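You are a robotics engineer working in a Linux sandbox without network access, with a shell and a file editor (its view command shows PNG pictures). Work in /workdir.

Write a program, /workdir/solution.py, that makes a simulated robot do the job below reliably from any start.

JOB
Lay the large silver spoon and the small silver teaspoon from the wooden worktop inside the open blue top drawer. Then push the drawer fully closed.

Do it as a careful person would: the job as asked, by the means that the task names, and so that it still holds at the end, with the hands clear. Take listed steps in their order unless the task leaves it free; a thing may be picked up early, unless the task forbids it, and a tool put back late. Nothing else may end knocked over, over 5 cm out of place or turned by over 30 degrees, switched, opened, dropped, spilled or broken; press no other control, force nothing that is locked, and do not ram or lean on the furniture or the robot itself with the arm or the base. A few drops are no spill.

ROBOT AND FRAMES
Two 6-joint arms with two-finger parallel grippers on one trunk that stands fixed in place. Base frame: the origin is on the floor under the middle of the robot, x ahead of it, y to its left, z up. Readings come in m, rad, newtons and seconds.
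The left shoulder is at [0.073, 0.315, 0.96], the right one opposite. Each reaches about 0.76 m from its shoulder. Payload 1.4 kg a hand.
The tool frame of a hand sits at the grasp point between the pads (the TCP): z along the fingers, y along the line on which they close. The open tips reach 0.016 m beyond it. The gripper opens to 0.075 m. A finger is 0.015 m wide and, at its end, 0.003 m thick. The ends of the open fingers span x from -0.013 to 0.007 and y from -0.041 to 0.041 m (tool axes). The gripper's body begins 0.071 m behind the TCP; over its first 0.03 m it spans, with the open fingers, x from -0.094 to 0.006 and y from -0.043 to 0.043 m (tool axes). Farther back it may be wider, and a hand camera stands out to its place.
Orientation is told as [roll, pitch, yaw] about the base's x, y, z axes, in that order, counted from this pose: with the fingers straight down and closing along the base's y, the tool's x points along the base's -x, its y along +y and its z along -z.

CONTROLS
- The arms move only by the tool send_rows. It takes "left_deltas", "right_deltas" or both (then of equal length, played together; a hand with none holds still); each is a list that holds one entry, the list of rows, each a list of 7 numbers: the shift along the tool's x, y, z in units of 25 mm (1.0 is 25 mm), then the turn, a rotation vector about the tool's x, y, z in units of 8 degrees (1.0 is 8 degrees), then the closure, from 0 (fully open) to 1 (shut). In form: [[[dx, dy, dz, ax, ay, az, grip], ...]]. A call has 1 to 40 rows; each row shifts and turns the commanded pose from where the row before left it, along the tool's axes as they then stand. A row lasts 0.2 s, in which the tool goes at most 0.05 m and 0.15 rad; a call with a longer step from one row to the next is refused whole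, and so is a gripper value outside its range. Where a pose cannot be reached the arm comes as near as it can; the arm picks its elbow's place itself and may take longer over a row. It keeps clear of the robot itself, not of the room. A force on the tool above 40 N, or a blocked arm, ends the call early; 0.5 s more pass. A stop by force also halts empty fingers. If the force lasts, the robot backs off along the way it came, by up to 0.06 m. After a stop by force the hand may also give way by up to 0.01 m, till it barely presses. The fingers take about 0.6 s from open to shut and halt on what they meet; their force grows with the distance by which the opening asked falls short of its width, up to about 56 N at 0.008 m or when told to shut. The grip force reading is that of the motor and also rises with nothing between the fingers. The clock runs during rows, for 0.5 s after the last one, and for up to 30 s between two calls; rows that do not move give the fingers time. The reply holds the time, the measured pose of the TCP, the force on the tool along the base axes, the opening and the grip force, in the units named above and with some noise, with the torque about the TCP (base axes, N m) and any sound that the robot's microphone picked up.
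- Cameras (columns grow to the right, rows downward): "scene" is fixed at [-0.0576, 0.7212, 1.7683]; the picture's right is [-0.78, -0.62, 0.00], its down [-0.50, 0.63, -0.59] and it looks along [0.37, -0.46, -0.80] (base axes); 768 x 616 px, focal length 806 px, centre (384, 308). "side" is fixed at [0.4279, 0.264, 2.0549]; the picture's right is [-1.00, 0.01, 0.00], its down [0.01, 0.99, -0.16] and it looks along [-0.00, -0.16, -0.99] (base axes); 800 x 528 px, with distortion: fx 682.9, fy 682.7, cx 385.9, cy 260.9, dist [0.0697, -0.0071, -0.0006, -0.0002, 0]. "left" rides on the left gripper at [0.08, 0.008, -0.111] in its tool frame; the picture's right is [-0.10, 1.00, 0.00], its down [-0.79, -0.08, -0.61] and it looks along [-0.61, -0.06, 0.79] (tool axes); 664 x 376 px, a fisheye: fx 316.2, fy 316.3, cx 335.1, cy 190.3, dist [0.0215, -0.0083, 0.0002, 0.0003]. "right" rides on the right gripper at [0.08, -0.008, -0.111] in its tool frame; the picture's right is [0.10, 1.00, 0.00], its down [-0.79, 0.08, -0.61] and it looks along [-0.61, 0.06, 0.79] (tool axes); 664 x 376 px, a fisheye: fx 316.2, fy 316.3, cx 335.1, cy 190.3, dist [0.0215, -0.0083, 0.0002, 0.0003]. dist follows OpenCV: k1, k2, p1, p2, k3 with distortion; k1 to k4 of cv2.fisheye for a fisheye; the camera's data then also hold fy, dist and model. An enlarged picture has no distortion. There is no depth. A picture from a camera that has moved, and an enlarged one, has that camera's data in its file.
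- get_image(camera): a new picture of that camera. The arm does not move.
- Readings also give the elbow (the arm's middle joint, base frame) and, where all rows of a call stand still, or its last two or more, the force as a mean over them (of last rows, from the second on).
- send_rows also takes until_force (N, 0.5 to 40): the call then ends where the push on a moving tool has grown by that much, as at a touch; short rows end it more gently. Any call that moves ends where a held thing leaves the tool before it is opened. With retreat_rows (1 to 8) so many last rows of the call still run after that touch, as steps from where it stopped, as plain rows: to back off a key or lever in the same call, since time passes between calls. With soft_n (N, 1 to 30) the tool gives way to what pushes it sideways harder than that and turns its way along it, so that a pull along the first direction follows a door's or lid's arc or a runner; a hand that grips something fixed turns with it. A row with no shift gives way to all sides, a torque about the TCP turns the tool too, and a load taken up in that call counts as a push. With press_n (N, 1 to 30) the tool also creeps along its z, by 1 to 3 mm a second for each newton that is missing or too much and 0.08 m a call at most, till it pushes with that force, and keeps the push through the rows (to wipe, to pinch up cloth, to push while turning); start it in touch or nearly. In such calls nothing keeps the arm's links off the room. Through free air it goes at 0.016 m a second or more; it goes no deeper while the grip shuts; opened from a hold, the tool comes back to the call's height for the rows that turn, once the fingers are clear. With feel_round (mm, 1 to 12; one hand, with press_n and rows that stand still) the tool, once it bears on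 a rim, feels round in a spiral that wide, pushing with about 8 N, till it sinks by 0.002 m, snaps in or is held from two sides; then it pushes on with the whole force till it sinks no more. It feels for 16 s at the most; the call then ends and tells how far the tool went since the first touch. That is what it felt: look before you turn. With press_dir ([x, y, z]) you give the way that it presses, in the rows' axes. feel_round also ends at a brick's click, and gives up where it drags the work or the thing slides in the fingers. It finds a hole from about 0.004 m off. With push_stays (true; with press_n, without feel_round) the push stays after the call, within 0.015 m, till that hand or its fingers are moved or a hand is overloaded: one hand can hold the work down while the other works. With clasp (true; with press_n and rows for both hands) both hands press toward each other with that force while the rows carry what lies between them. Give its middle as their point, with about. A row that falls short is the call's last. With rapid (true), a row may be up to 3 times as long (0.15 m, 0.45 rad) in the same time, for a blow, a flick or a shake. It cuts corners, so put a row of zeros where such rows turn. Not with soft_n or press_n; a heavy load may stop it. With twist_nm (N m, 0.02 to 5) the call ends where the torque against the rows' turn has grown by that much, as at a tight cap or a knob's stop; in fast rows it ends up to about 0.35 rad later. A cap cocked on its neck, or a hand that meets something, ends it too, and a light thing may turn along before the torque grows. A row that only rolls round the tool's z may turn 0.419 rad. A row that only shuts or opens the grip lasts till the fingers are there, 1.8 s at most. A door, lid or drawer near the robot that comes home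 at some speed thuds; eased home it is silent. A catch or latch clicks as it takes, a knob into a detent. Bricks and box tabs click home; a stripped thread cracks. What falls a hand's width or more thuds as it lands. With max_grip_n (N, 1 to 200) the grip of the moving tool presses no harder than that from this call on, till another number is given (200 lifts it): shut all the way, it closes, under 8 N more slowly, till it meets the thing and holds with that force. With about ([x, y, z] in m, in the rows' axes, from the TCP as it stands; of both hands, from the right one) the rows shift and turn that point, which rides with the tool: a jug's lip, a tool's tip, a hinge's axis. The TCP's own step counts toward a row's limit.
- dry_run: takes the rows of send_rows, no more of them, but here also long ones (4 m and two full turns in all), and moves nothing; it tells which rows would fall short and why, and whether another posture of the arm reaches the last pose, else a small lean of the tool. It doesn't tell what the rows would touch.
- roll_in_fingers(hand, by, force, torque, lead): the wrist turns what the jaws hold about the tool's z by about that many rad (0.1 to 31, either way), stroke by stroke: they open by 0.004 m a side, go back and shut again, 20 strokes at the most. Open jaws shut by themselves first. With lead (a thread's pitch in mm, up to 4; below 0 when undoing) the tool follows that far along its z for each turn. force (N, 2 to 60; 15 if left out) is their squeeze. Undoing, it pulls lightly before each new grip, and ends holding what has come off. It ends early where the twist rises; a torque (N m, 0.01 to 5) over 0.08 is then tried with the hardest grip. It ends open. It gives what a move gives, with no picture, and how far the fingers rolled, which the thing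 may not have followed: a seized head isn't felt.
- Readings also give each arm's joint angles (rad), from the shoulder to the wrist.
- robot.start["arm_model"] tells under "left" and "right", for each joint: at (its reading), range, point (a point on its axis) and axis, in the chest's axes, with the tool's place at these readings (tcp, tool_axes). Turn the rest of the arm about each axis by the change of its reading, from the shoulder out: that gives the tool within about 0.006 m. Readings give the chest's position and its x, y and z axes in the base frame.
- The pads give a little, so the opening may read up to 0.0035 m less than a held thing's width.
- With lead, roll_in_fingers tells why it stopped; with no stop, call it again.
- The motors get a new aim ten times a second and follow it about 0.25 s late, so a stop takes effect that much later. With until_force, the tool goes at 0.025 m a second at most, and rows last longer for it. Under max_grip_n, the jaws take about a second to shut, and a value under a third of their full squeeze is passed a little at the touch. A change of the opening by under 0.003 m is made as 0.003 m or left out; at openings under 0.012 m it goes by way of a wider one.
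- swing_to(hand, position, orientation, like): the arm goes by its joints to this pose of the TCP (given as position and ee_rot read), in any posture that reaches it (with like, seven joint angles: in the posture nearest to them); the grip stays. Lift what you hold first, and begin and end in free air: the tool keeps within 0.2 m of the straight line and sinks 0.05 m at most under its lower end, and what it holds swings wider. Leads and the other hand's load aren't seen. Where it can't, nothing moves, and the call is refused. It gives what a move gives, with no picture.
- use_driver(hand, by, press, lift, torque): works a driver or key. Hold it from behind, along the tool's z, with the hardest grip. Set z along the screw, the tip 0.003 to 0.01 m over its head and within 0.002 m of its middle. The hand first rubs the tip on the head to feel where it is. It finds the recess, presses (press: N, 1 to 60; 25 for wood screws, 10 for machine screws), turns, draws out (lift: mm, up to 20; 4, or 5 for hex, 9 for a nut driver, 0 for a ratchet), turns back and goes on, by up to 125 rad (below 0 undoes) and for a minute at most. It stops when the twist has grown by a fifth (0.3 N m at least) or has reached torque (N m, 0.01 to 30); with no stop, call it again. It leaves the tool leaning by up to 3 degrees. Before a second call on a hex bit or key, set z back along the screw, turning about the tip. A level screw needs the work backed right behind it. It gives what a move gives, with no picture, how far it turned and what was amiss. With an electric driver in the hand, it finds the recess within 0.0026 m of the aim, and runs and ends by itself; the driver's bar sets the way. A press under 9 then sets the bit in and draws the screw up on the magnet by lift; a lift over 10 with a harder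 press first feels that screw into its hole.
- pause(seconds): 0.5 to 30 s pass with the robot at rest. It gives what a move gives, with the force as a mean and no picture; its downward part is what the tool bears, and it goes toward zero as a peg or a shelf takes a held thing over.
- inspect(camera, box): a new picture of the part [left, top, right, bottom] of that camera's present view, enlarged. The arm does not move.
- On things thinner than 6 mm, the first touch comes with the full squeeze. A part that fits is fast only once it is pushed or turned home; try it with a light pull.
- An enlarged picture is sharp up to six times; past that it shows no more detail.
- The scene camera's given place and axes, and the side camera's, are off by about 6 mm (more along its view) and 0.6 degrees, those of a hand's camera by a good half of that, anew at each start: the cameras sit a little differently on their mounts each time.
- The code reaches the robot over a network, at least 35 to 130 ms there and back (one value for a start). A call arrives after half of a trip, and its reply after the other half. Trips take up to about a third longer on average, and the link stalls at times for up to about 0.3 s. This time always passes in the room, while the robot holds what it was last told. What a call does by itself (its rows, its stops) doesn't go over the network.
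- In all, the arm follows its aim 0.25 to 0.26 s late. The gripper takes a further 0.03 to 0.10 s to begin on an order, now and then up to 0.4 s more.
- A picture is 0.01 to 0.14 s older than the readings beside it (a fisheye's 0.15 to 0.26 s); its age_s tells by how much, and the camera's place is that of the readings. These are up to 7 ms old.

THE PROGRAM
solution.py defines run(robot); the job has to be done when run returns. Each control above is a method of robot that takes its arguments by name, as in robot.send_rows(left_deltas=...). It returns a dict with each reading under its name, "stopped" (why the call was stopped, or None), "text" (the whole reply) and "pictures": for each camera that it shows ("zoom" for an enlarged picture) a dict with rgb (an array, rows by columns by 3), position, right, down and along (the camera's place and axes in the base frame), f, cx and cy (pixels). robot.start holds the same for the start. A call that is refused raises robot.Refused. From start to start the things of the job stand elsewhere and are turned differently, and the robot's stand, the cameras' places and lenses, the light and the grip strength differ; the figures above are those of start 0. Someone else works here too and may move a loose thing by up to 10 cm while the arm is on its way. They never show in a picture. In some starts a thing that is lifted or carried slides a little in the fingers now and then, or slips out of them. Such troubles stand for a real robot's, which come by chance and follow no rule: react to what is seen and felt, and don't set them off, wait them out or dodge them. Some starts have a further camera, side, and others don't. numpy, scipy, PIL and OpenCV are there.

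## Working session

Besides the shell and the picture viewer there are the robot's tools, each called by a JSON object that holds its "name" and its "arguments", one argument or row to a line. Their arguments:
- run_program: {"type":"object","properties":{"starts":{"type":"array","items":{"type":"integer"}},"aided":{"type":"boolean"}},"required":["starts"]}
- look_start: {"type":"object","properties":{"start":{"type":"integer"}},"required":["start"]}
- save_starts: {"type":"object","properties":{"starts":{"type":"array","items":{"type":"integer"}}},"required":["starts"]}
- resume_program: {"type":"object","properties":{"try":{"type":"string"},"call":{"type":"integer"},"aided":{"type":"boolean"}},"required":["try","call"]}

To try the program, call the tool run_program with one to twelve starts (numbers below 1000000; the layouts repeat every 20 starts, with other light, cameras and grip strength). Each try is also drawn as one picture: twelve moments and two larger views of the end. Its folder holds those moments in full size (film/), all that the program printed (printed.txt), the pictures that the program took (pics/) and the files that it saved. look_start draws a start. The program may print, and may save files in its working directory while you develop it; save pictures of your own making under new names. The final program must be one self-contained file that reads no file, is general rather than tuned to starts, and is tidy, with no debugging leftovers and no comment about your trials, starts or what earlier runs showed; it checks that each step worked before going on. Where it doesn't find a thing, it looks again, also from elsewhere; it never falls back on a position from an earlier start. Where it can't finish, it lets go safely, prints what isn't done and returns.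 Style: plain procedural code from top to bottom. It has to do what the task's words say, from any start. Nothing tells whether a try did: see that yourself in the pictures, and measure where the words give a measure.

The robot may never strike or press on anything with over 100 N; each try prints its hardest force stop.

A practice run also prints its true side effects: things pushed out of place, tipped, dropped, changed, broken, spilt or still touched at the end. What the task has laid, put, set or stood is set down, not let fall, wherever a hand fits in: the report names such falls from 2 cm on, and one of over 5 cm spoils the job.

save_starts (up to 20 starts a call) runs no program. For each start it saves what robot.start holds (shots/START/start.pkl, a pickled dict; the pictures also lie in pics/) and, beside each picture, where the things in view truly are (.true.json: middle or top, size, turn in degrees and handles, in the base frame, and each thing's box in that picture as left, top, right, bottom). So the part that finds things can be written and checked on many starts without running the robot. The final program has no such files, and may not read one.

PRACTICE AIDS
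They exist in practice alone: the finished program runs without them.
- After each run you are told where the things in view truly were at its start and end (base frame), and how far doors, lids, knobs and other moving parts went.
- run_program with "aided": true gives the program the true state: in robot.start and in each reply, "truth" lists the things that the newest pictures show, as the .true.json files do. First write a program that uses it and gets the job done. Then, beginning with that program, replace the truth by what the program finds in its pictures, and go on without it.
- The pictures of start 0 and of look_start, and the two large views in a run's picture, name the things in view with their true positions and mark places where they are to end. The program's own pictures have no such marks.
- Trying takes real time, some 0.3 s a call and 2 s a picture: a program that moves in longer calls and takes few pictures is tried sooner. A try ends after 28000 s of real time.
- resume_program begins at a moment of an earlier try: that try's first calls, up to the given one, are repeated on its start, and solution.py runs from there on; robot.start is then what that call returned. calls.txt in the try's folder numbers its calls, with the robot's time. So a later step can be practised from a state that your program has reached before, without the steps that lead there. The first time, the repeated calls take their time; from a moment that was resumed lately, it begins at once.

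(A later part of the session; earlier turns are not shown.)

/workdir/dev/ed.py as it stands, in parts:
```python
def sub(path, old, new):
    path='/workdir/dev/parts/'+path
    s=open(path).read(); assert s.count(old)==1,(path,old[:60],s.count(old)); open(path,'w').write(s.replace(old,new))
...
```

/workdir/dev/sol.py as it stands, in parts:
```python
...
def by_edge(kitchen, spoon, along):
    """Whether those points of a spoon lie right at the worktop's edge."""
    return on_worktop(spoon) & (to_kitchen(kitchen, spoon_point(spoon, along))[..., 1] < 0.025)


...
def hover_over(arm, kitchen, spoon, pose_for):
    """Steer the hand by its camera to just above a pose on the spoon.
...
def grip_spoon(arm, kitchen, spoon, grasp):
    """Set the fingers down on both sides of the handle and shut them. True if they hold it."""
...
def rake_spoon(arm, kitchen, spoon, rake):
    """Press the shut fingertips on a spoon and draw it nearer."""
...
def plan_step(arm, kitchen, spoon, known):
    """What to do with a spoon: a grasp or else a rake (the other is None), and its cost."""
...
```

```bash
cd /workdir/dev && cat parts/50_plan*
```

```text
# ---------------------------------------------------------------- planning

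GRIP_POINT = np.array([0.002, 0.0, 0.013])      # where a handle lies between the pads, in tool axes
HOVER = 0.03                                    # height of the last look before the fingers land
CARRY_Z = WORKTOP_Z + 0.065                     # height of the TCP while a spoon is carried
PUSH_RUN_UP, PUSH_DROP = 0.05, 0.12             # the hand comes down this far before the drawer, from this high


def cheapest(cost, possible):
    return np.argmin(np.where(possible, cost, np.inf)) if possible.any() else None


def plan_view(kitchen, target, heading):
    """Joint angles from which the hand's camera has a spoon at target in full view, or None."""
    turn, lean = combinations(np.radians(np.arange(-90, 91, 10)), np.radians(np.arange(-22, 63, 4)))
    rotation = tool_rotation(heading + turn, lean)
    position = target - rotation @ [-0.04, 0, 0.17]
    joints, possible = joints_for(position, rotation)
    possible &= clearance(kitchen, joints, FULL_OPENING) > 0.025
    eye = to_kitchen(kitchen, position + rotation @ CAMERA_BALL[:3])
    possible &= in_sight(to_kitchen(kitchen, target + 0.004 * UP), eye, kitchen.front)
    best = cheapest((turn / 0.3) ** 2 + ((lean - 0.2) / 0.3) ** 2, possible)
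    return None if best is None else joints[best]


def resting_position(point, rotation):
    """The TCP's position with the grip point over a point of a floor and the fingertips on that floor."""
    position = point - rotation @ GRIP_POINT
    position[..., 2] = point[..., 2] - np.minimum(rotation @ [0.007, 0, 0.016], rotation @ [-0.013, 0, 0.016])[..., 2]
    return position


def grasp_pose(kitchen, spoon, along, turn, lean):
    """The tool's pose for a grip on the handle. By the worktop's edge the outer finger is
    kept a little higher, so that it can't catch on the edge as it closes."""
    heading = spoon.yaw + turn
    rotation = tool_rotation(heading, lean, -0.05 * by_edge(kitchen, spoon, along) * np.cos(heading - kitchen.yaw))
    return resting_position(spoon_point(spoon, along), rotation), rotation


def camera_clearance(position, rotation, spoons):
    """Least distance between the hand's camera, which hangs low when the hand leans, and lying spoons."""
    centre = position + rotation @ CAMERA_BALL[:3]
    return np.min([np.hypot(spoon_distance(centre, spoon), centre[..., 2] - spoon.centre[2] - 0.08 * spoon.length)
                   for spoon in spoons], 0) - CAMERA_BALL[3]


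def carry_end(position):
    """Where the way down to a position begins. Over the drawer that is a little nearer,
    as the arm reaches less far high up."""
    height = position[..., 2:]
    return position - 0.33 * np.maximum(WORKTOP_Z - height, 0) * level(azimuth_of(position)) + (CARRY_Z - height) * UP


def room_on_way_down(arm, kitchen, position, rotation, opening, room):
    """The given room for each tool pose, lessened to what the arm has on its way down there."""
    room = np.array(room, float)
    for way_point in (position, *np.linspace(position + 0.05 * UP, carry_end(position), 4)):
        room[~within_reach(arm, way_point, rotation)] = 0.0
        left = room > 0
        joints = joints_for(way_point[left], rotation[left])[0]
        room[left] = np.minimum(room[left], clearance(kitchen, joints, opening))
    return room


def room_in_drawer(kitchen, centre, span):
    """How far spoons, given by middle and span, keep off the drawer's walls and the worktop's
    overhang. On the worktop there is no such limit."""
    u, v, z = to_kitchen(kitchen, centre).T
    half_u, half_v, _ = np.abs(span @ kitchen.axes.T).T / 2
    room = np.min([INSIDE_HALF - np.abs(u) - half_u, -v - half_v, v - half_v - kitchen.front - 0.025], 0)
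    return np.where(z > DRAWER_WALL_Z, np.inf, room)


def plan_place(arm, kitchen, spoon, grasp, others):
    """Where on the drawer's floor to lay a spoon held that way, and the room around it and the arm."""
    u, v, turn = combinations(np.arange(-0.2, 0.11, 0.02), np.arange(kitchen.front + 0.08, -0.05, 0.01),
                              np.radians(np.arange(-90, 91, 10)))
    centre = to_base(kitchen, np.stack([u, v, np.full_like(u, DRAWER_FLOOR_Z)], -1))
    rotation = tool_rotation(kitchen.yaw + turn, grasp.lean)
    yaw = kitchen.yaw + turn - grasp.turn
    span = spoon.length * level(yaw)
    position = resting_position(centre + grasp.along * span, rotation)
    room = room_in_drawer(kitchen, centre, span) - 0.02
    for other in others:
        line = centre + np.linspace(-0.5, 0.5, 9)[:, None, None] * span
        room = np.minimum(room, spoon_distance(line, other).min(0) - 0.01)
    room = room_on_way_down(arm, kitchen, position, rotation, grasp.opening, room)
    best = cheapest(0.01 * np.abs(turn) + 0.02 * np.abs(u + 0.06) - 0.03 * v - np.minimum(room, 0.04), room > 0.005)
    if best is None:
        return None
    return SimpleNamespace(position=position[best], rotation=rotation[best], room=room[best],
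                           spoon=make_spoon(spoon.name, centre[best], yaw[best]))


def plan_grasp(arm, kitchen, spoon, others):
    """The best way to take a spoon by the flat of its handle and lay it in the drawer, or None."""
    along, flip, skew, lean = combinations([-0.3, -0.26, -0.22], [0, np.pi],
                                           np.radians(np.arange(-12, 13, 3)), np.radians(np.arange(10, 47, 2)))
    opening = 0.14 * spoon.length
    position, rotation = grasp_pose(kitchen, spoon, along, flip + skew, lean)
    joints = joints_for(position, rotation)[0]
    room = np.minimum(camera_clearance(position, rotation, [spoon, *others]) + 0.002,
                      room_in_drawer(kitchen, spoon.centre, spoon.length * level(spoon.yaw)))
    possible = room_on_way_down(arm, kitchen, position, rotation, opening, room) > 0.008
    possible &= within_reach(arm, position + 0.006 * level(azimuth_of(spoon.centre)), rotation)
    cost = (((along + 0.255) / 0.035) ** 2 + (np.degrees(skew) / 6) ** 2 + ((np.degrees(lean) - 22) / 12) ** 2
            + ((joints[:, 4] - np.pi / 2) / 0.6) ** 2)
    for other in others:
        for side in (-1, 1):
            tip = position + rotation @ finger_points(FINGER_TIP, opening, side)
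            cost += 20 * np.maximum(1 - spoon_distance(tip, other) / 0.015, 0)
    best = None
    while possible.any():
        pick = cheapest(cost, possible)
        if best and cost[pick] >= best.cost:
            break
        possible &= (lean != lean[pick]) | (flip != flip[pick])
        grasp = SimpleNamespace(along=along[pick], turn=flip[pick] + skew[pick], lean=lean[pick], opening=opening)
        grasp.place = plan_place(arm, kitchen, spoon, grasp, others)
        if grasp.place:
            grasp.cost = cost[pick] + (max(0.036 - grasp.place.room, 0) / 0.008) ** 2
            best = grasp if not best or grasp.cost < best.cost else best
    return best


def plan_carry(arm, kitchen, spoon, grasp, position, rotation):
    """Poses that take a lifted spoon to a place above a pose. A spoon from beside the drawer
    first goes along the worktop, so that it is never over the open floor."""
    stops = [joints_for(arm.position, arm.rotation)[0], joints_for(carry_end(position), arm.twist.T @ rotation)[0]]
    u = to_kitchen(kitchen, spoon.centre)[0]
    if on_worktop(spoon) and u < -0.18:
        u, turn = combinations(np.arange(u, -0.16, 0.01), np.radians(np.arange(-60, 61, 10)))
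        centre = to_base(kitchen, np.stack([u, np.full_like(u, 0.06), np.full_like(u, CARRY_Z)], -1))
        held_at = centre + grasp.along * spoon.length * level(kitchen.yaw + turn - grasp.turn)
        joints, possible = joints_for(held_at, arm.twist.T @ tool_rotation(kitchen.yaw + turn, grasp.lean))
        best = cheapest(((joints - np.mean(stops, 0)) ** 2).sum(-1) - 20 * u, possible)
        if best is not None:
            stops.insert(1, joints[best])
    return joint_path(stops)


def rake_pose(spoon, along, rotation):
    return spoon_point(spoon, along) + 0.002 * UP - rotation @ FINGER_TIP, rotation


def plan_pull(kitchen, spoon, others):
    """A way to draw a spoon nearer that keeps it off edges, walls, the clutter and the other spoon,
    and its cost."""
    du, dv = combinations(np.arange(-0.16, 0.09, 0.02), np.arange(-0.14, 0.11, 0.02))
    pull = np.stack([du, dv, 0 * du], -1) @ kitchen.axes
    line = spoon_point(spoon, np.linspace(-0.5, 0.5, 7))
    end = line + pull[:, None]
    cost = ((np.linalg.norm(end[:, 2] - ARM_BASE, axis=1) - 0.45) / 0.05) ** 2 + (np.hypot(du, dv) / 0.08) ** 2
    if on_worktop(spoon):
        v = to_kitchen(kitchen, end)[..., 1]
        cost += (np.maximum(0.05 - v.min(1), 0) / 0.006) ** 2 + (np.maximum(v.max(1) - 0.17, 0) / 0.015) ** 2
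    else:
        cost += (np.maximum(0.06 - room_in_drawer(kitchen, end[:, 3], line[-1] - line[0]), 0) / 0.01) ** 2
    for other in others:
        swept = line + np.linspace(0.25, 1, 6)[:, None, None, None] * pull[:, None]
        cost += 40 * np.maximum(1 - spoon_distance(swept, other).min((0, 2)) / 0.035, 0) ** 2
    best = cheapest(cost, np.hypot(du, dv) > 0.05)
    return pull[best], cost[best]


def plan_rake(arm, kitchen, spoon, others):
    """The best way to press shut fingertips on a spoon and draw it nearer, or None.
    With the hand rolled on its side the fingers can lean farther and so reach farther."""
    along, turn, lean, roll = combinations([BOWL, -0.38], np.radians(np.arange(-40, 41, 10)),
                                           np.radians(np.arange(20, 67, 2)), np.radians([-90, -75, 0, 75, 90]))
    rotation = (tool_rotation(azimuth_of(spoon.centre) + turn, lean)
                @ Rotation.from_rotvec(np.outer(roll, UP)).as_matrix())
    position = rake_pose(spoon, along, rotation)[0]
    pull, pull_cost = plan_pull(kitchen, spoon, others)
    possible = within_reach(arm, position + 0.005 * level(azimuth_of(spoon.centre)), rotation)
    room = room_in_drawer(kitchen, spoon_point(spoon, along), np.zeros(3)) - 0.015
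    for offset in (0, pull):
        room = room_on_way_down(arm, kitchen, position + offset, rotation, 0.0, room)
    camera_inward = rotation[:, :, 0] @ kitchen.axes[1]
    cost = (4 * (along < 0) + ((np.degrees(lean) - 30) / 13) ** 2 + (turn / 0.5) ** 2 + (roll / 1.2) ** 2
            + 0.5 * camera_inward + (np.maximum(0.022 - room, 0) / 0.004) ** 2)
    best = cheapest(cost, possible & (room > 0.002))
    if best is None:
        return None
    return SimpleNamespace(along=along[best], rotation=rotation[best], pull=pull, cost=cost[best] + pull_cost)


def plan_pushes(kitchen):
    """Lists of tool poses, the best first, that keep the shut fingertips on the drawer's face from open to shut.

    The hand starts steep, where the trunk is near, and flattens to pass under the worktop."""
    turn, lean, roll = combinations(np.radians(np.arange(-70, 71, 10)), np.radians(np.arange(20, 91, 10)),
                                    np.radians(np.arange(-90, 91, 22.5)))
    rotation = (tool_rotation(kitchen.yaw + np.pi / 2 + turn, lean)
                @ Rotation.from_rotvec(np.outer(roll, UP)).as_matrix())
    inward = kitchen.axes[1]
    askew = np.arccos(np.clip(rotation[:, :, 2] @ inward, -1, 1))
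    fronts = np.linspace(kitchen.front, SHUT_V, max(3, int((SHUT_V - kitchen.front) / 0.04) + 1))
    plans = []
    for u in (-0.23, -0.19, -0.15, 0.15):
        total, stages, links = 0.0, [], []
        for front in fronts:
            now = make_kitchen(*kitchen.origin[:2], kitchen.yaw, front)
            position = to_base(kitchen, [u, front, 0.785]) - rotation @ FINGER_TIP
            joints, possible = joints_for(position, rotation)
            room = clearance(now, joints, 0.0)
            if front == fronts[0]:
                for height in (0.0, 0.06, PUSH_DROP):
                    before, reached = joints_for(position - PUSH_RUN_UP * inward + height * UP, rotation)
                    possible &= reached
                    room = np.minimum(room, clearance(now, before, 0.0))
            if front == fronts[-1]:
                possible &= joints_for(position + 0.03 * inward, rotation)[1]
            kept = np.flatnonzero(possible & (room > 0.005))
            if not len(kept):
                break
            wanted, weight = (0.04, 3) if front > -0.03 else (0.025, 1)
            cost = ((np.maximum(wanted - room, 0) / 0.008) ** 2 + weight * (askew / 0.7) ** 2)[kept]
            if stages:
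                steps = total + 6 * ((joints[kept, None] - stages[-1]) ** 2).sum(-1)
                links.append(steps.argmin(1))
                cost += steps.min(1)
            total = cost
            stages.append(joints[kept])
        else:
            chosen = [total.argmin()]
            for link in links[::-1]:
                chosen.insert(0, link[chosen[0]])
            plans.append((total.min(), [arm_pose(stage[index])[:2] for stage, index in zip(stages, chosen)]))
    return [poses for _, poses in sorted(plans, key=lambda plan: plan[0])]
```

```bash
cd /workdir/dev && cat parts/60_job*
```

```text
# ---------------------------------------------------------------- looking around

# Places (u, v) at which the hand's camera looks for spoons, the likeliest first.
WORKTOP_PLACES = [(-0.12, 0.09), (-0.25, 0.08), (-0.03, 0.13), (-0.17, 0.18), (-0.36, 0.12)]
DRAWER_PLACES = [(-0.1, -0.1), (-0.22, -0.1), (0.08, -0.12), (-0.15, -0.2), (-0.1, -0.01)]


def draw_in(arm, kitchen):
    """Fold the arm, its camera facing the drawer."""
    travel(arm, kitchen, folded(azimuth_of(to_base(kitchen, [0, kitchen.front / 2, 0]))))


def locate_drawer(arm):
    """The kitchen's place on which the hand's camera and another picture agree best, or None.
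    The hand's fit is the one used, unless its picture does not show the worktop's edge."""
    best, best_score, earlier = None, 0.07, []
    for camera in [name for name in ("scene", "side", "scene", "left") if name in arm.robot.start["pictures"]]:
        if best and (best_score > 0.11 or camera == "left"):
            break
        cam = take_picture(arm.robot, camera)
        guess = find_kitchen(cam)
        draw_in(arm, guess)
        view = look(arm, guess)
        score, kitchen = fit_kitchen(view, guess, 0.14, 0.042)
        agreeing = [other for other in [guess, *earlier] if np.linalg.norm(other.origin - kitchen.origin) < 0.05]
        if agreeing and score > best_score:
            if edge_shows(view, kitchen):
                best, best_score = kitchen, score
            elif edge_shows(cam, agreeing[0]):
                best, best_score = agreeing[0], score
        earlier += [guess, kitchen]
    return best


def worktop_area():
    return np.array([[-0.52, -0.02, WORKTOP_Z + 0.004], [0.1, 0.28, WORKTOP_Z + 0.004]])


def drawer_area(kitchen):
    return np.array([[-0.25, kitchen.front + 0.03, DRAWER_FLOOR_Z + 0.004], [0.25, 0.035, DRAWER_FLOOR_Z + 0.004]])


def fits_in_view(arm, kitchen, area, target, heading):
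    """Look at a target from along a heading: the fits of spoons in an area."""
    joints = plan_view(kitchen, np.append(target[:2], area[0, 2]), heading)
    if joints is None:
        return []
    set_opening(arm, FULL_OPENING)
    travel(arm, kitchen, joints)
    return find_spoons(look(arm, kitchen), kitchen, area)


def fits_from_afar(arm, kitchen, area):
    """The fits of spoons in an area by the fixed cameras. Those off the worktop's edge
    or at the sink are left out, as the rims there look alike."""
    draw_in(arm, kitchen)
    fits = []
    for camera in ("scene", "side"):
        if camera in arm.robot.start["pictures"]:
            cam = take_picture(arm.robot, camera)
            shown = fit_kitchen(cam, kitchen, 0.035, 0.028)[1]
            fits += [spoon for spoon in find_spoons(cam, shown, area)
                     if not on_worktop(spoon) or np.all(to_kitchen(shown, spoon.centre)[:2] > [SINK_U, 0.0])]
    return fits


def search(arm, kitchen, area, known, afar, least=GOOD):
    """Look at one place of an area after another until the spoons not yet known show clearly.
    With afar, the fixed cameras then look for those that are still missing."""
    fits, found = [], {}
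    for place in WORKTOP_PLACES if area[0, 2] > DRAWER_WALL_Z else DRAWER_PLACES:
        if len(known) + sum(spoon.score > CLEAR for spoon in found.values()) == len(SPOON_LENGTHS):
            break
        target = to_base(kitchen, [*place, area[0, 2]])
        fits += fits_in_view(arm, kitchen, area, target, azimuth_of(target))
        found = best_fits(fits, known, GOOD)
    if afar and len(known | found) < len(SPOON_LENGTHS):
        found |= best_fits(fits_from_afar(arm, kitchen, area), known | found, CLEAR)
    return found | best_fits(fits, known | found, least)


# ---------------------------------------------------------------- handling a spoon

def hover_over(arm, kitchen, spoon, pose_for):
    """Steer the hand by its camera to just above a pose on the spoon.
    Returns the spoon as it was last seen, or None if it is no longer there."""
    position, rotation = pose_for(spoon)
    if not travel(arm, kitchen, joints_for(carry_end(position), arm.twist.T @ rotation)[0]):
        return None
    for _ in range(3):
        if not settle_at(arm, position + HOVER * UP, rotation):
            return None
        spoon = track_spoon(look(arm, kitchen), kitchen, spoon, 0.004)
        # The worktop's edge alone looks like one side of a handle.
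        if max(spoon.bowl, (spoon.end + spoon.stem) / 2) < (0.38 if by_edge(kitchen, spoon, -0.25) else 0.25):
            return None
        position, rotation = pose_for(spoon)
        if np.linalg.norm((position - read_position(arm))[:2]) < 0.007:
            break
    return spoon


def land(arm, position, rotation):
    """Come down at a pose until the fingertips touch."""
    return settle_at(arm, position + 0.022 * UP, rotation) and lower_to_touch(arm, position[2])


def lift(arm):
    """Take the hand up to carrying height, at first straight up."""
    position = np.append(arm.position[:2], min(read_position(arm)[2], CARRY_Z - 0.05))
    return follow(arm, [(position + 0.05 * UP, arm.rotation), (carry_end(position), arm.rotation)], speed=0.08, rest=1)


def grip_spoon(arm, kitchen, spoon, grasp):
    """Set the fingers down on both sides of the handle and shut them. True if they hold it."""
    def pose_for(spoon):
        return grasp_pose(kitchen, spoon, grasp.along, grasp.turn, grasp.lean)

    set_opening(arm, grasp.opening)
    spoon = hover_over(arm, kitchen, spoon, pose_for)
    for slack in (1.0, 1.3, 2.0):
        if spoon is None or not land(arm, *pose_for(spoon)):
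            return False
        view = look(arm, kitchen)
        position = view["tool"][0]
        spoon.centre[2] += position[2] - pose_for(spoon)[0][2]
        fit = track_spoon(view, kitchen, spoon, 0.002)
        shows = np.median([fit.end, fit.stem, fit.bowl])
        if shows < 0.08:
            return False
        if shows > 0.3:
            spoon = fit
        along, across, _ = np.abs(level_axes(spoon.yaw) @ (pose_for(spoon)[0] - position))
        if along < 0.06 * spoon.length * slack and across < 0.002 * slack:
            set_opening(arm, 0.0)
            return holding(arm)
        lift(arm)
    return False


def set_down(arm, kitchen, spoon, grasp, position, rotation):
    """Lift the held spoon, carry it low to a pose and lower it. True if it comes to rest there."""
    lifted = lift(arm) or (holding(arm) and lift(arm))
    return (lifted
            and follow(arm, plan_carry(arm, kitchen, spoon, grasp, position, rotation), speed=0.1)
            and follow(arm, [(position + 0.04 * UP, arm.twist.T @ rotation)], speed=0.1, rest=1)
            and lower_to_touch(arm, position[2])
            and holding(arm) and read_position(arm)[2] < position[2] + 0.025)


def lay_spoon(arm, kitchen, spoon, grasp):
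    """Set the held spoon down in the drawer or, if the way is barred, back where it lay.
    True if it stayed in the fingers until the drawer's floor bore it."""
    taken_at = read_position(arm), arm.twist @ arm.rotation
    drop = WORKTOP_Z - DRAWER_FLOOR_Z if on_worktop(spoon) else 0.0
    position = np.append(grasp.place.position[:2], taken_at[0][2] - drop)
    on_floor = set_down(arm, kitchen, spoon, grasp, position, grasp.place.rotation)
    if not on_floor and holding(arm) and not set_down(arm, kitchen, spoon, grasp, *taken_at) and holding(arm):
        lower_to_touch(arm, position[2])
    set_opening(arm, grasp.opening)
    return on_floor


def rake_spoon(arm, kitchen, spoon, rake):
    """Press the shut fingertips on a spoon and draw it nearer."""
    def pose_for(spoon):
        return rake_pose(spoon, rake.along, rake.rotation)

    set_opening(arm, 0.0)
    spoon = hover_over(arm, kitchen, spoon, pose_for)
    if spoon is not None and land(arm, *pose_for(spoon)):
        shift(arm, rake.pull, speed=0.05)


def plan_step(arm, kitchen, spoon, known):
    """What to do with a spoon: a grasp or else a rake (the other is None), and its cost."""
    others = [other for other in known.values() if other.name != spoon.name]
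    grasp = plan_grasp(arm, kitchen, spoon, others)
    cost = grasp.cost if grasp else np.inf
    rake = plan_rake(arm, kitchen, spoon, others) if cost > 14 else None
    if rake:
        return SimpleNamespace(spoon=spoon, grasp=None, rake=rake, cost=14 + rake.cost)
    return SimpleNamespace(spoon=spoon, grasp=grasp, rake=None, cost=cost)


def work_on_spoon(arm, kitchen, lying, laid, let_go):
    """Look closely at the handiest of the lying spoons, then draw it nearer or lay it in the drawer.

    If it leaves the fingers at the drawer, let_go notes whether it was set down.
    It counts as laid once it is seen there after that."""
    known = {**lying, **laid}
    step = min((plan_step(arm, kitchen, spoon, known) for spoon in lying.values()), key=lambda step: step.cost)
    name = step.spoon.name
    area = worktop_area() if on_worktop(step.spoon) else drawer_area(kitchen)
    heading = step.spoon.yaw + step.grasp.turn if step.grasp else azimuth_of(step.spoon.centre)
    fits = fits_in_view(arm, kitchen, area, step.spoon.centre, heading)
    sure = step.spoon.score > CLEAR
    seen = best_fits(fits, laid, GOOD if sure else FAINT)
    if name in seen:
        step = plan_step(arm, kitchen, seen[name], known)
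    elif not sure:
        return
    if step.rake:
        rake_spoon(arm, kitchen, step.spoon, step.rake)
    gripped = step.grasp and grip_spoon(arm, kitchen, step.spoon, step.grasp)
    on_floor = gripped and lay_spoon(arm, kitchen, step.spoon, step.grasp)
    if gripped and abs(to_kitchen(kitchen, arm.position)[0]) < FRONT_HALF:
        let_go[name] = on_floor
    lift(arm)
    if on_floor:
        place = step.grasp.place.spoon
        fits = fits_in_view(arm, kitchen, drawer_area(kitchen), place.centre, place.yaw + step.grasp.turn)
        seen = best_fits(fits, laid)
        if name in seen:
            laid[name] = seen[name]


def lay_spoons(arm, kitchen):
    """Get both spoons into the drawer; one that falls in is taken up again and set down.
    Returns the names of those that did not get as far as the drawer.

    Each vain search makes the next one more thorough. A spoon that the hand never brought
    to the drawer is believed to be there only if the fixed cameras miss it on the worktop too."""
    laid, let_go, vain_searches, retakes = {}, {}, 0, 0
    for _ in range(20):
        afar = vain_searches > 0
        least = FAINT if vain_searches > 1 and len(let_go) < len(SPOON_LENGTHS) else GOOD
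        lying, fallen = search(arm, kitchen, worktop_area(), laid, afar, least), {}
        let_go = {name: rested for name, rested in let_go.items() if name not in lying}
        for name, spoon in search(arm, kitchen, drawer_area(kitchen), laid | lying, afar).items():
            if name in let_go or afar:
                rested = let_go.setdefault(name, False)
                retake = not rested and retakes < 6 and plan_step(arm, kitchen, spoon, laid).cost < np.inf
                (fallen if retake else laid)[name] = spoon
        if fallen or lying:
            work_on_spoon(arm, kitchen, fallen or lying, laid, let_go)
            retakes += bool(fallen)
        else:
            vain_searches += 1
        if len(laid) == len(SPOON_LENGTHS) or vain_searches == 3:
            break
    for name, rested in let_go.items():
        if name not in laid:
            print(f"Not sure: the {name} left the fingers at the drawer and was not seen again.")
        elif not rested:
            print(f"Not done: the {name} fell into the drawer and could not be taken up again to be set down.")
        else:
            print(f"The {name} lies in the drawer.")
    return [name for name in SPOON_LENGTHS if name not in let_go]


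# ---------------------------------------------------------------- shutting the drawer

def push_home(arm, kitchen):
    """Push on in small steps until the drawer gives no more. True if it stopped at its shut place."""
    inward, clicked = kitchen.axes[1], "click" in arm.reading["text"]
    for _ in range(24):
        before = read_position(arm)
        pushing = shift(arm, 0.006 * inward, speed=0.02)
        clicked |= "click" in arm.reading["text"]
        position, rotation = tool_pose(arm.reading)
        lag, progress = (arm.position - position) @ inward, (position - before) @ inward
        if not pushing or (progress < 0.003 and lag > (0.014 if clicked else 0.034)):
            break
    gap = SHUT_V - to_kitchen(kitchen, position + rotation @ FINGER_TIP)[1]
    return abs(gap) < (0.025 if clicked else 0.008)


def shut_drawer(arm, kitchen, poses):
    """Push the drawer's face with the shut fingertips, then take the hand away. True if it is shut."""
    inward = kitchen.axes[1]
    position, rotation = poses[0]
    run_up = [(position - PUSH_RUN_UP * inward + height * UP, rotation) for height in (PUSH_DROP, 0.0)]
    set_opening(arm, 0.0)
    if not travel(arm, kitchen, joints_for(*run_up[0])[0]):
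        return False
    shut = False
    if follow(arm, run_up[1:], speed=0.1):
        follow(arm, poses[:-1] + [(poses[-1][0] - 0.025 * inward, poses[-1][1])], speed=0.06)
        shut = push_home(arm, kitchen)
        way_back = [pose for pose in poses[::-1] if (pose[0] - read_position(arm)) @ inward < -0.01]
        follow(arm, way_back + run_up[1:], speed=0.12)
    follow(arm, run_up[:1], speed=0.12)
    return shut


# ---------------------------------------------------------------- the job

def run(robot):
    """Find the drawer, lay the spoons in it, shut it and draw the hand back."""
    arm = make_arm(robot)
    shift(arm, max(1.0 - arm.position[2], 0.0) * UP)
    kitchen = locate_drawer(arm)
    if kitchen is None:
        print("Not done: the open drawer was not found; nothing was moved.")
        return
    missing = lay_spoons(arm, kitchen)
    if missing:
        print(f"Not done: the {' and the '.join(missing)} could not be laid in the drawer, which is left open.")
    elif any(shut_drawer(arm, kitchen, poses) for poses in plan_pushes(kitchen)[:3]):
        print("The drawer is shut.")
    else:
        print("Not done: the drawer could not be pushed shut.")
    travel(arm, kitchen, folded(azimuth_of(arm.position)))
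```

```bash
cd /workdir/dev && cp -r parts parts_ctx7 && cat ed.py footer_log.py footer_trace.py footer_bright.py && cat > /tmp/e.py <<'EOF'
import sys; sys.path.insert(0,'/workdir/dev')
from ed import sub
f='60_job'
EOF
ls
```

```text
def sub(path, old, new):
    path='/workdir/dev/parts/'+path
    s=open(path).read(); assert s.count(old)==1,(path,old[:60],s.count(old)); open(path,'w').write(s.replace(old,new))
def func(path, name, new):
    """replace a whole top-level function"""
    import re
    path='/workdir/dev/parts/'+path
    s=open(path).read()
    m=re.search(r'^def %s\(.*?(?=^\S|\Z)'%name, s, re.S|re.M)
    i=m.start(); j=re.search(r'^\S', s[s.index('\n',i):], re.M)
    j=len(s) if j is None else s.index('\n',i)+j.start()
    body=s[i:j]; tail=body[len(body.rstrip('\n')):]
    open(path,'w').write(s[:i]+(new.strip('\n')+tail if new else '')+s[j:])

# ---- development only: logging proxy
import pickle, sys as _sys
np.set_printoptions(precision=4, suppress=True, linewidth=200)
LOG = []
_F = open('trace.txt', 'w'); _print = print
def note(*a): _print(*a, file=_F, flush=True)
def print(*a): note(*a); _print(*a)
class Proxy:
    def __init__(self, robot):
        self._r = robot; self.start = robot.start; self.Refused = robot.Refused; self.n = 0; self.last = robot.start; self.truth = {}; self.arm = None
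        self._t(robot.start)
    def _t(self, r):
        for t in r.get('truth', []) or []: self.truth[t['name']] = t
    def __getattr__(self, name):
        f = getattr(self._r, name)
        def call(**kw):
            r = f(**kw); self.n += 1; self._t(r)
            fr = _sys._getframe(1); who = []
            while fr and len(who) < 6 and fr.f_code.co_name != 'run':
                who.append(fr.f_code.co_name); fr = fr.f_back
            if 'left_position' in r: self.last = r
            LOG.append(dict(n=self.n, cmd=np.array(self.arm.position), call=name, who=who, kw={k: v for k, v in kw.items() if 'deltas' not in k},
                            r={k: v for k, v in r.items() if k not in ('pictures', 'right_deltas')}, last={k: v for k, v in self.last.items() if k.startswith('left') or k == 't'},
                            cams={c: {k: v for k, v in p.items() if k != 'rgb'} for c, p in r.get('pictures', {}).items()}))
            if 'left_position' in r:
                extra = [l for l in r['text'].split('\n') if not l.startswith(('left_', 'left joints', 'right', 'chest', 't:'))]
                note('  #%d %s t%.0f p%s lag%s F%s o%.4f g%.0f %s' % (self.n, '<'.join(w for w in who if w not in ('send', 'follow'))[:44], r['t'], r['left_position'], np.round(1000 * (r['left_position'] - self.arm.position)).astype(int), r['left_contact_force'], r['left_opening'], r['left_grasp_force'], ' '.join(extra)[:230]))
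            else:
                note('  #%d %s %s' % (self.n, name, kw))
            return r
        return call
def true_kitchen(T):
    t = T['top shake counter drawer']; v = -np.array(t['axis']); v /= np.linalg.norm(v)
    O = np.array(t['handles'][0]) + (t['now'] - 0.006) * v
    return make_kitchen(O[0], O[1], np.arctan2(-v[0], v[1]), SHUT_V - t['now'])
def true_spoon(t):
    c = np.array(t['centre']); z = WORKTOP_Z if c[2] > 0.85 else DRAWER_FLOOR_Z
    return SimpleNamespace(name=t['name'], centre=np.array([c[0], c[1], z]), yaw=np.radians(t['yaw']), length=t['size'][0], floor=z)
def wrap(fn):
    def run(robot):
        try: fn(Proxy(robot))
        finally: pickle.dump(LOG, open('log.pkl', 'wb'))
    return run


# ---- development only: tracing
_run = run; _S = SimpleNamespace(robot=None, view=None, n=0, D=[], arm=None, kitchen=None)
def _sp(s):
    if s is None: return 'None'
    out = '%s k%s y%.1f' % (s.name[:3], np.round(to_kitchen(_S.kitchen, s.centre) * 1000).astype(int), np.degrees(s.yaw - _S.kitchen.yaw) % 360)
    if hasattr(s, 'score'): out += ' s%.2f(%.2f %.2f %.2f)' % (s.score, s.end, s.stem, s.bowl)
    t = _S.robot.truth.get(s.name)
    if t: out += ' err%s %.1f' % (np.round(level_axes(s.yaw)[:2] @ (s.centre - t['centre']) * 1000).astype(int), (np.degrees(s.yaw) - t['yaw'] + 180) % 360 - 180)
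    return out
def _truth():
    return ' '.join('%s k%s y%.0f t%s' % (n[:3], np.round(to_kitchen(_S.kitchen, np.array(t['centre'])) * 1000).astype(int), (t['yaw'] - np.degrees(_S.kitchen.yaw)) % 360, t.get('tilt')) for n, t in _S.robot.truth.items() if n in SPOON_LENGTHS and _S.kitchen)
def _overlay(cam, spoons, tag):
    im = cam['rgb'][:, :, ::-1].copy()
    for s in spoons:
        for q in project(cam, s.centre + spoon_outline(s.length)[0] @ level_axes(s.yaw))[::2]:
            if np.abs(q).max() < 5000: cv2.circle(im, tuple(np.int32(np.round(q))), 1, (0, 0, 255) if s.name == 'spoon' else (255, 0, 0), -1)
    cv2.imwrite('ov_%03d_%s.jpg' % (_S.robot.n, tag), im)
def _hook(name, after):
    f = globals()[name]
    def g(*a):
        r = f(*a); after(r, *a); return r
    g.__name__ = name; globals()[name] = g
def _look(view, arm, kitchen):
    _S.view, _S.kitchen = view, kitchen
    note('   look twist', np.round(np.degrees(Rotation.from_matrix(arm.twist).as_rotvec()), 1), 'mount', np.round(arm.mounts[-1] * 1000, 1), _truth())
def _keep(kind, cam, **kw):
    c = dict(cam); c['jpg'] = cv2.imencode('.png', c.pop('rgb'))[1]; c['mask'] = cv2.imencode('.png', c['mask'])[1]
    _S.D.append(dict(kind=kind, n=_S.robot.n, cam=c, kitchen=vars(_S.kitchen), truth={k: dict(v) for k, v in _S.robot.truth.items()}, **kw))
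def _find(r, cam, kitchen, area):
    if cam.get('model') != 'fisheye': note('AFAR')
    note('FIND', 'top' if area[0, 2] > 0.85 else 'drawer', ' | '.join(map(_sp, best_fits(r, {}).values()))); _overlay(cam, best_fits(r, {}).values(), 'find'); _keep('find', cam, area=area, found={k: dict(vars(v)) for k, v in best_fits(r, {}).items()})
_last = []
_hook('fit_spoon', lambda r, *a: _last.__setitem__(slice(None), [r]))
def _track(r, cam, kitchen, spoon, h):
    f = _last[0]; tip = cam['tool'][0] + cam['tool'][1] @ GRIP_POINT
    note("TRACK", "hover" if h > 0.003 else "touch", _sp(f), 'step', np.round(level_axes(f.yaw) @ (f.centre - spoon.centre) * 1000, 1), 'tip', np.round(level_axes(f.yaw) @ (tip - f.centre) / [f.length, .001, .001], 2))
    _overlay(cam, [f], 'track'); _keep('track', cam, guess={k: np.copy(v) if k == 'centre' else v for k, v in vars(spoon).items()}, h=h, ok=r is not None)
_hook('look', _look); _hook('find_spoons', _find); _hook('track_spoon', _track)
def _kit(r, cam, start, ur, vr):
    T = _S.robot.truth; e = ''
    if 'top shake counter drawer' in T:
        K = true_kitchen(T); e = 'err %s %.1f' % (np.round(to_kitchen(K, r[1].origin)[:2] * 1000), np.degrees(r[1].yaw - K.yaw))
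    note('KITCHEN %.3f' % r[0], r[1].origin[:2], '%.1f front %.3f' % (np.degrees(r[1].yaw), r[1].front), e)
_hook('fit_kitchen', _kit)
def _step(r, arm, kitchen, spoon, known):
    g, k = r.grasp, r.rake
    note('PLAN', spoon.name, 'cost %.1f' % r.cost, 'grasp a%.2f t%.0f l%.0f room %.3f to %s' % (g.along, np.degrees(g.turn), np.degrees(g.lean), g.place.room, _sp(g.place.spoon).split(' err')[0]) if g else 'rake a%.2f l%.0f pull %s' % (k.along, np.degrees(np.arccos(-k.rotation[2, 2])), kitchen.axes[:2] @ k.pull) if k else None)
_hook('plan_step', _step)
_EV = []
def _event(name):
    def after(r, arm, *a):
        note('EVENT', name, r, 'o%.4f' % arm.reading['left_opening'], _truth()); _EV.append('%s%s' % (name[:4], {True: '+', False: '-', None: ''}[None if r is None else bool(r)]))
    _hook(name, after)
_hook('make_arm', lambda r, robot: setattr(robot, 'arm', r))
for _n in ('grip_spoon', 'set_down', 'rake_spoon', 'push_home'): _event(_n)
def _main(robot):
    _S.robot = robot
    try: _run(robot)
    finally:
        print(' '.join(_EV), 'calls', robot.n, 't', robot.last['t']); pickle.dump(_S.D, open('views.pkl', 'wb'))
run = wrap(_main)

_take = take_picture
def take_picture(robot, camera):
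    cam = _take(robot, camera)
    if camera == 'left':
        if not hasattr(_S, 'gain'): _S.gain = 1.0 if (cam['rgb'][..., 0] > 250).mean() > 0.3 else 225 / cam['rgb'].mean(); note('GAIN', _S.gain)
        cam['rgb'] = np.clip(cam['rgb'] * _S.gain, 0, 255).astype(np.uint8)
    return cam
a.png
b.png
build.sh
cam.py
data.py
ed.py
footer_aided1.py
footer_bright.py
footer_data.py
footer_grip.py
footer_log.py
footer_rake.py
footer_rake2.py
footer_trace.py
footer_zoom.py
furn.py
ik.py
kin.py
kset.py
lib0.py
mont.py
overlay.py
parts
parts_ctx4
parts_ctx6
parts_ctx7
scene_0.png
scene_12.png
scene_16.png
scene_4.png
scene_8.png
side.png
sol.py
sol_lo.py
summ.py
t_317.py
t_317b.py
t_carry.py
t_crop.py
t_det.py
t_dr.py
t_edge.py
t_edge2.py
t_expo.py
t_fall.py
t_far.py
t_far_s.py
t_far_v.py
t_find.py
t_find2.py
t_furn.py
t_guess.py
t_kit.py
t_lag.py
t_loc.py
t_man.py
t_mount.py
t_one.py
t_open.py
t_plan.py
t_plan2.py
t_push.py
t_reach.py
t_show.py
t_tip.py
t_tr.py
views.pkl
views.py
vw.py
```

```bash
cd /workdir/dev && python3 - <<'EOF'
from ed import sub
f='60_job.py'
sub(f,'''def hover_over(arm, kitchen, spoon, pose_for):
    """Steer the hand by its camera to just above a pose on the spoon.
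    Returns the spoon as it was last seen, or None if it is no longer there."""
''','''def hover_over(arm, kitchen, spoon, pose_for, repeats):
    """Steer the hand by its camera to just above a pose on the spoon.

    Returns the spoon as it was last seen, or None if it is no longer there.
    One that has been found in the same place again and again may show more faintly."""
''')
sub(f,'''        if max(spoon.bowl, (spoon.end + spoon.stem) / 2) < (0.38 if by_edge(kitchen, spoon, -0.25) else 0.25):
''','''        least = (0.38 if by_edge(kitchen, spoon, -0.25) else 0.25) * 0.75 ** min(repeats, 2)
        if max(spoon.bowl, (spoon.end + spoon.stem) / 2) < least:
''')
sub(f,'def grip_spoon(arm, kitchen, spoon, grasp):','def grip_spoon(arm, kitchen, spoon, grasp, repeats):')
sub(f,'''    spoon = hover_over(arm, kitchen, spoon, pose_for)
    for slack''','''    spoon = hover_over(arm, kitchen, spoon, pose_for, repeats)
    for slack''')
sub(f,'def rake_spoon(arm, kitchen, spoon, rake):','def rake_spoon(arm, kitchen, spoon, rake, repeats):')
sub(f,'''    spoon = hover_over(arm, kitchen, spoon, pose_for)
    if spoon is not None''','''    spoon = hover_over(arm, kitchen, spoon, pose_for, repeats)
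    if spoon is not None''')
sub(f,'''def work_on_spoon(arm, kitchen, lying, laid, let_go):
''','''def attempts_at(spoon, tried):
    """How often a spoon has already been tried where it now lies."""
    return sum(other.name == spoon.name and np.linalg.norm(other.centre - spoon.centre) < 0.02 for other in tried)


def work_on_spoon(arm, kitchen, lying, laid, let_go, tried):
''')
sub(f,'''    step = min((plan_step(arm, kitchen, spoon, known) for spoon in lying.values()), key=lambda step: step.cost)
    name = step.spoon.name
''','''    step = min((plan_step(arm, kitchen, spoon, known) for spoon in lying.values()),
               key=lambda step: step.cost + 5 * attempts_at(step.spoon, tried))
    name, repeats = step.spoon.name, attempts_at(step.spoon, tried)
    tried.append(step.spoon)
''')
sub(f,'rake_spoon(arm, kitchen, step.spoon, step.rake)','rake_spoon(arm, kitchen, step.spoon, step.rake, repeats)')
sub(f,'grip_spoon(arm, kitchen, step.spoon, step.grasp)','grip_spoon(arm, kitchen, step.spoon, step.grasp, repeats)')
sub(f,'laid, let_go, vain_searches, retakes = {}, {}, 0, 0','laid, let_go, tried, vain_searches, retakes = {}, {}, [], 0, 0')
sub(f,'work_on_spoon(arm, kitchen, fallen or lying, laid, let_go)','work_on_spoon(arm, kitchen, fallen or lying, laid, let_go, tried)')
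EOF
sh build.sh && cat footer_bright.py >> ../solution.py && python3 -c "import ast;ast.parse(open('/workdir/solution.py').read())" && awk 'length>120' sol.py | wc -l
```

```text
0
```

{"name": "run_program", "arguments": {
  "starts": [413,412],
  "aided": true
}}

```text
start 413: the program ran to its end; ended at 1044 s after 432 calls; force stops 0; side effects: none; picture: runs/029_start413/film.png
truly, at the start (base frame, m): spoon middle [0.636, 0.313, 0.919], turned -50.0 degrees; top shake counter drawer inside top [0.64, 0.168, 0.76], turned -45.0 degrees; teaspoon middle [0.667, 0.368, 0.917], turned 138.0 degrees; top shake counter drawer middle [0.593, 0.121, 0.778], slid to 0.32 (shut 0.0, open 0.475); gym towel middle [0.543, -0.324, 1.132], its own corners [[0.639, -0.222, 1.019], [0.444, -0.405, 1.032], [0.455, -0.423, 1.026], [0.645, -0.238, 1.037]], 12% lying open; whey tablet middle [0.74, 0.384, 0.922], turned -175.0 degrees; whey tablet middle [0.73, 0.423, 0.922], turned 135.0 degrees; whey tablet dish middle [0.746, 0.407, 0.917], turned 135.0 degrees; whey tablet middle [0.768, 0.413, 0.922], turned -125.0 degrees; shaker cup middle [0.622, 0.622, 0.985], turned 135.0 degrees; shaker cup middle [0.707, 0.566, 0.985], turned 135.0 degrees; shaker lid middle [0.622, 0.622, 1.077], turned 135.0 degrees; shaker lid middle [0.707, 0.566, 1.077], turned 135.0 degrees
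truly, at the end (base frame, m): spoon middle [0.779, 0.355, 0.768], turned -38.0 degrees; teaspoon middle [0.773, 0.388, 0.768], turned 133.0 degrees; top shake counter drawer middle [0.819, 0.347, 0.778], slid to 0.0 (shut 0.0, open 0.475); gym towel middle [0.543, -0.324, 1.132], its own corners [[0.639, -0.222, 1.019], [0.444, -0.405, 1.032], [0.455, -0.423, 1.026], [0.645, -0.238, 1.037]], 12% lying open
truly, parts that move: top shake counter drawer slides from 0 (shut) to 475 (open) mm: 320 at the start, 0 to 320 on the way, 0 at the end; shake mixer power switch slides from 0 (shut) to 16 (open) mm: 0 at the start, 0 to 0 on the way, 0 at the end; shake mixer cup holder turns from 0 (shut) to 360 (open) degrees: -0 at the start, -0 to -0 on the way, -0 at the end; second shake counter drawer slides from 0 (shut) to 475 (open) mm: 0 at the start, 0 to 0 on the way, 0 at the end; third shake counter drawer slides from 0 (shut) to 475 (open) mm: 0 at the start, 0 to 0 on the way, 0 at the end
Not done: the spoon fell into the drawer and could not be taken up again to be set down.
The teaspoon lies in the drawer.
The drawer is shut.
grip- grip- rake rake rake rake rake grip- grip- grip+ set_+ grip- grip- grip- grip+ set_+ push+ calls 432 t 1043.8

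start 412: the program ran to its end; ended at 195 s after 98 calls; force stops 0; side effects: none; picture: runs/029_start412/film.png
truly, at the start (base frame, m): spoon middle [0.729, 0.078, 0.919], turned 144.0 degrees; top shake counter drawer inside top [0.675, -0.009, 0.76], turned -45.0 degrees; teaspoon middle [0.588, 0.1, 0.917], turned 135.0 degrees; top shake counter drawer middle [0.628, -0.056, 0.778], slid to 0.32 (shut 0.0, open 0.475); gym towel middle [0.578, -0.5, 1.132], its own corners [[0.674, -0.398, 1.019], [0.48, -0.582, 1.032], [0.49, -0.6, 1.026], [0.68, -0.415, 1.037]], 12% lying open; shaker cup middle [0.658, 0.445, 0.985], turned 135.0 degrees; shaker lid middle [0.658, 0.445, 1.077], turned 135.0 degrees
truly, at the end (base frame, m): spoon middle [0.818, 0.218, 0.77], turned 118.0 degrees; teaspoon middle [0.838, 0.213, 0.767], turned 154.0 degrees; top shake counter drawer middle [0.854, 0.171, 0.778], slid to -0.0 (shut 0.0, open 0.475); gym towel middle [0.578, -0.5, 1.132], its own corners [[0.674, -0.398, 1.019], [0.48, -0.582, 1.032], [0.49, -0.6, 1.026], [0.68, -0.415, 1.037]], 12% lying open
truly, parts that move: top shake counter drawer slides from 0 (shut) to 475 (open) mm: 320 at the start, 0 to 320 on the way, -0 at the end; shake mixer power switch slides from 0 (shut) to 16 (open) mm: 0 at the start, 0 to 0 on the way, 0 at the end; second shake counter drawer slides from 0 (shut) to 475 (open) mm: 0 at the start, 0 to 0 on the way, 0 at the end; third shake counter drawer slides from 0 (shut) to 475 (open) mm: 0 at the start, 0 to 0 on the way, 0 at the end
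The teaspoon lies in the drawer.
The spoon lies in the drawer.
The drawer is shut.
grip+ set_+ rake grip+ set_+ push+ calls 98 t 194.9
```

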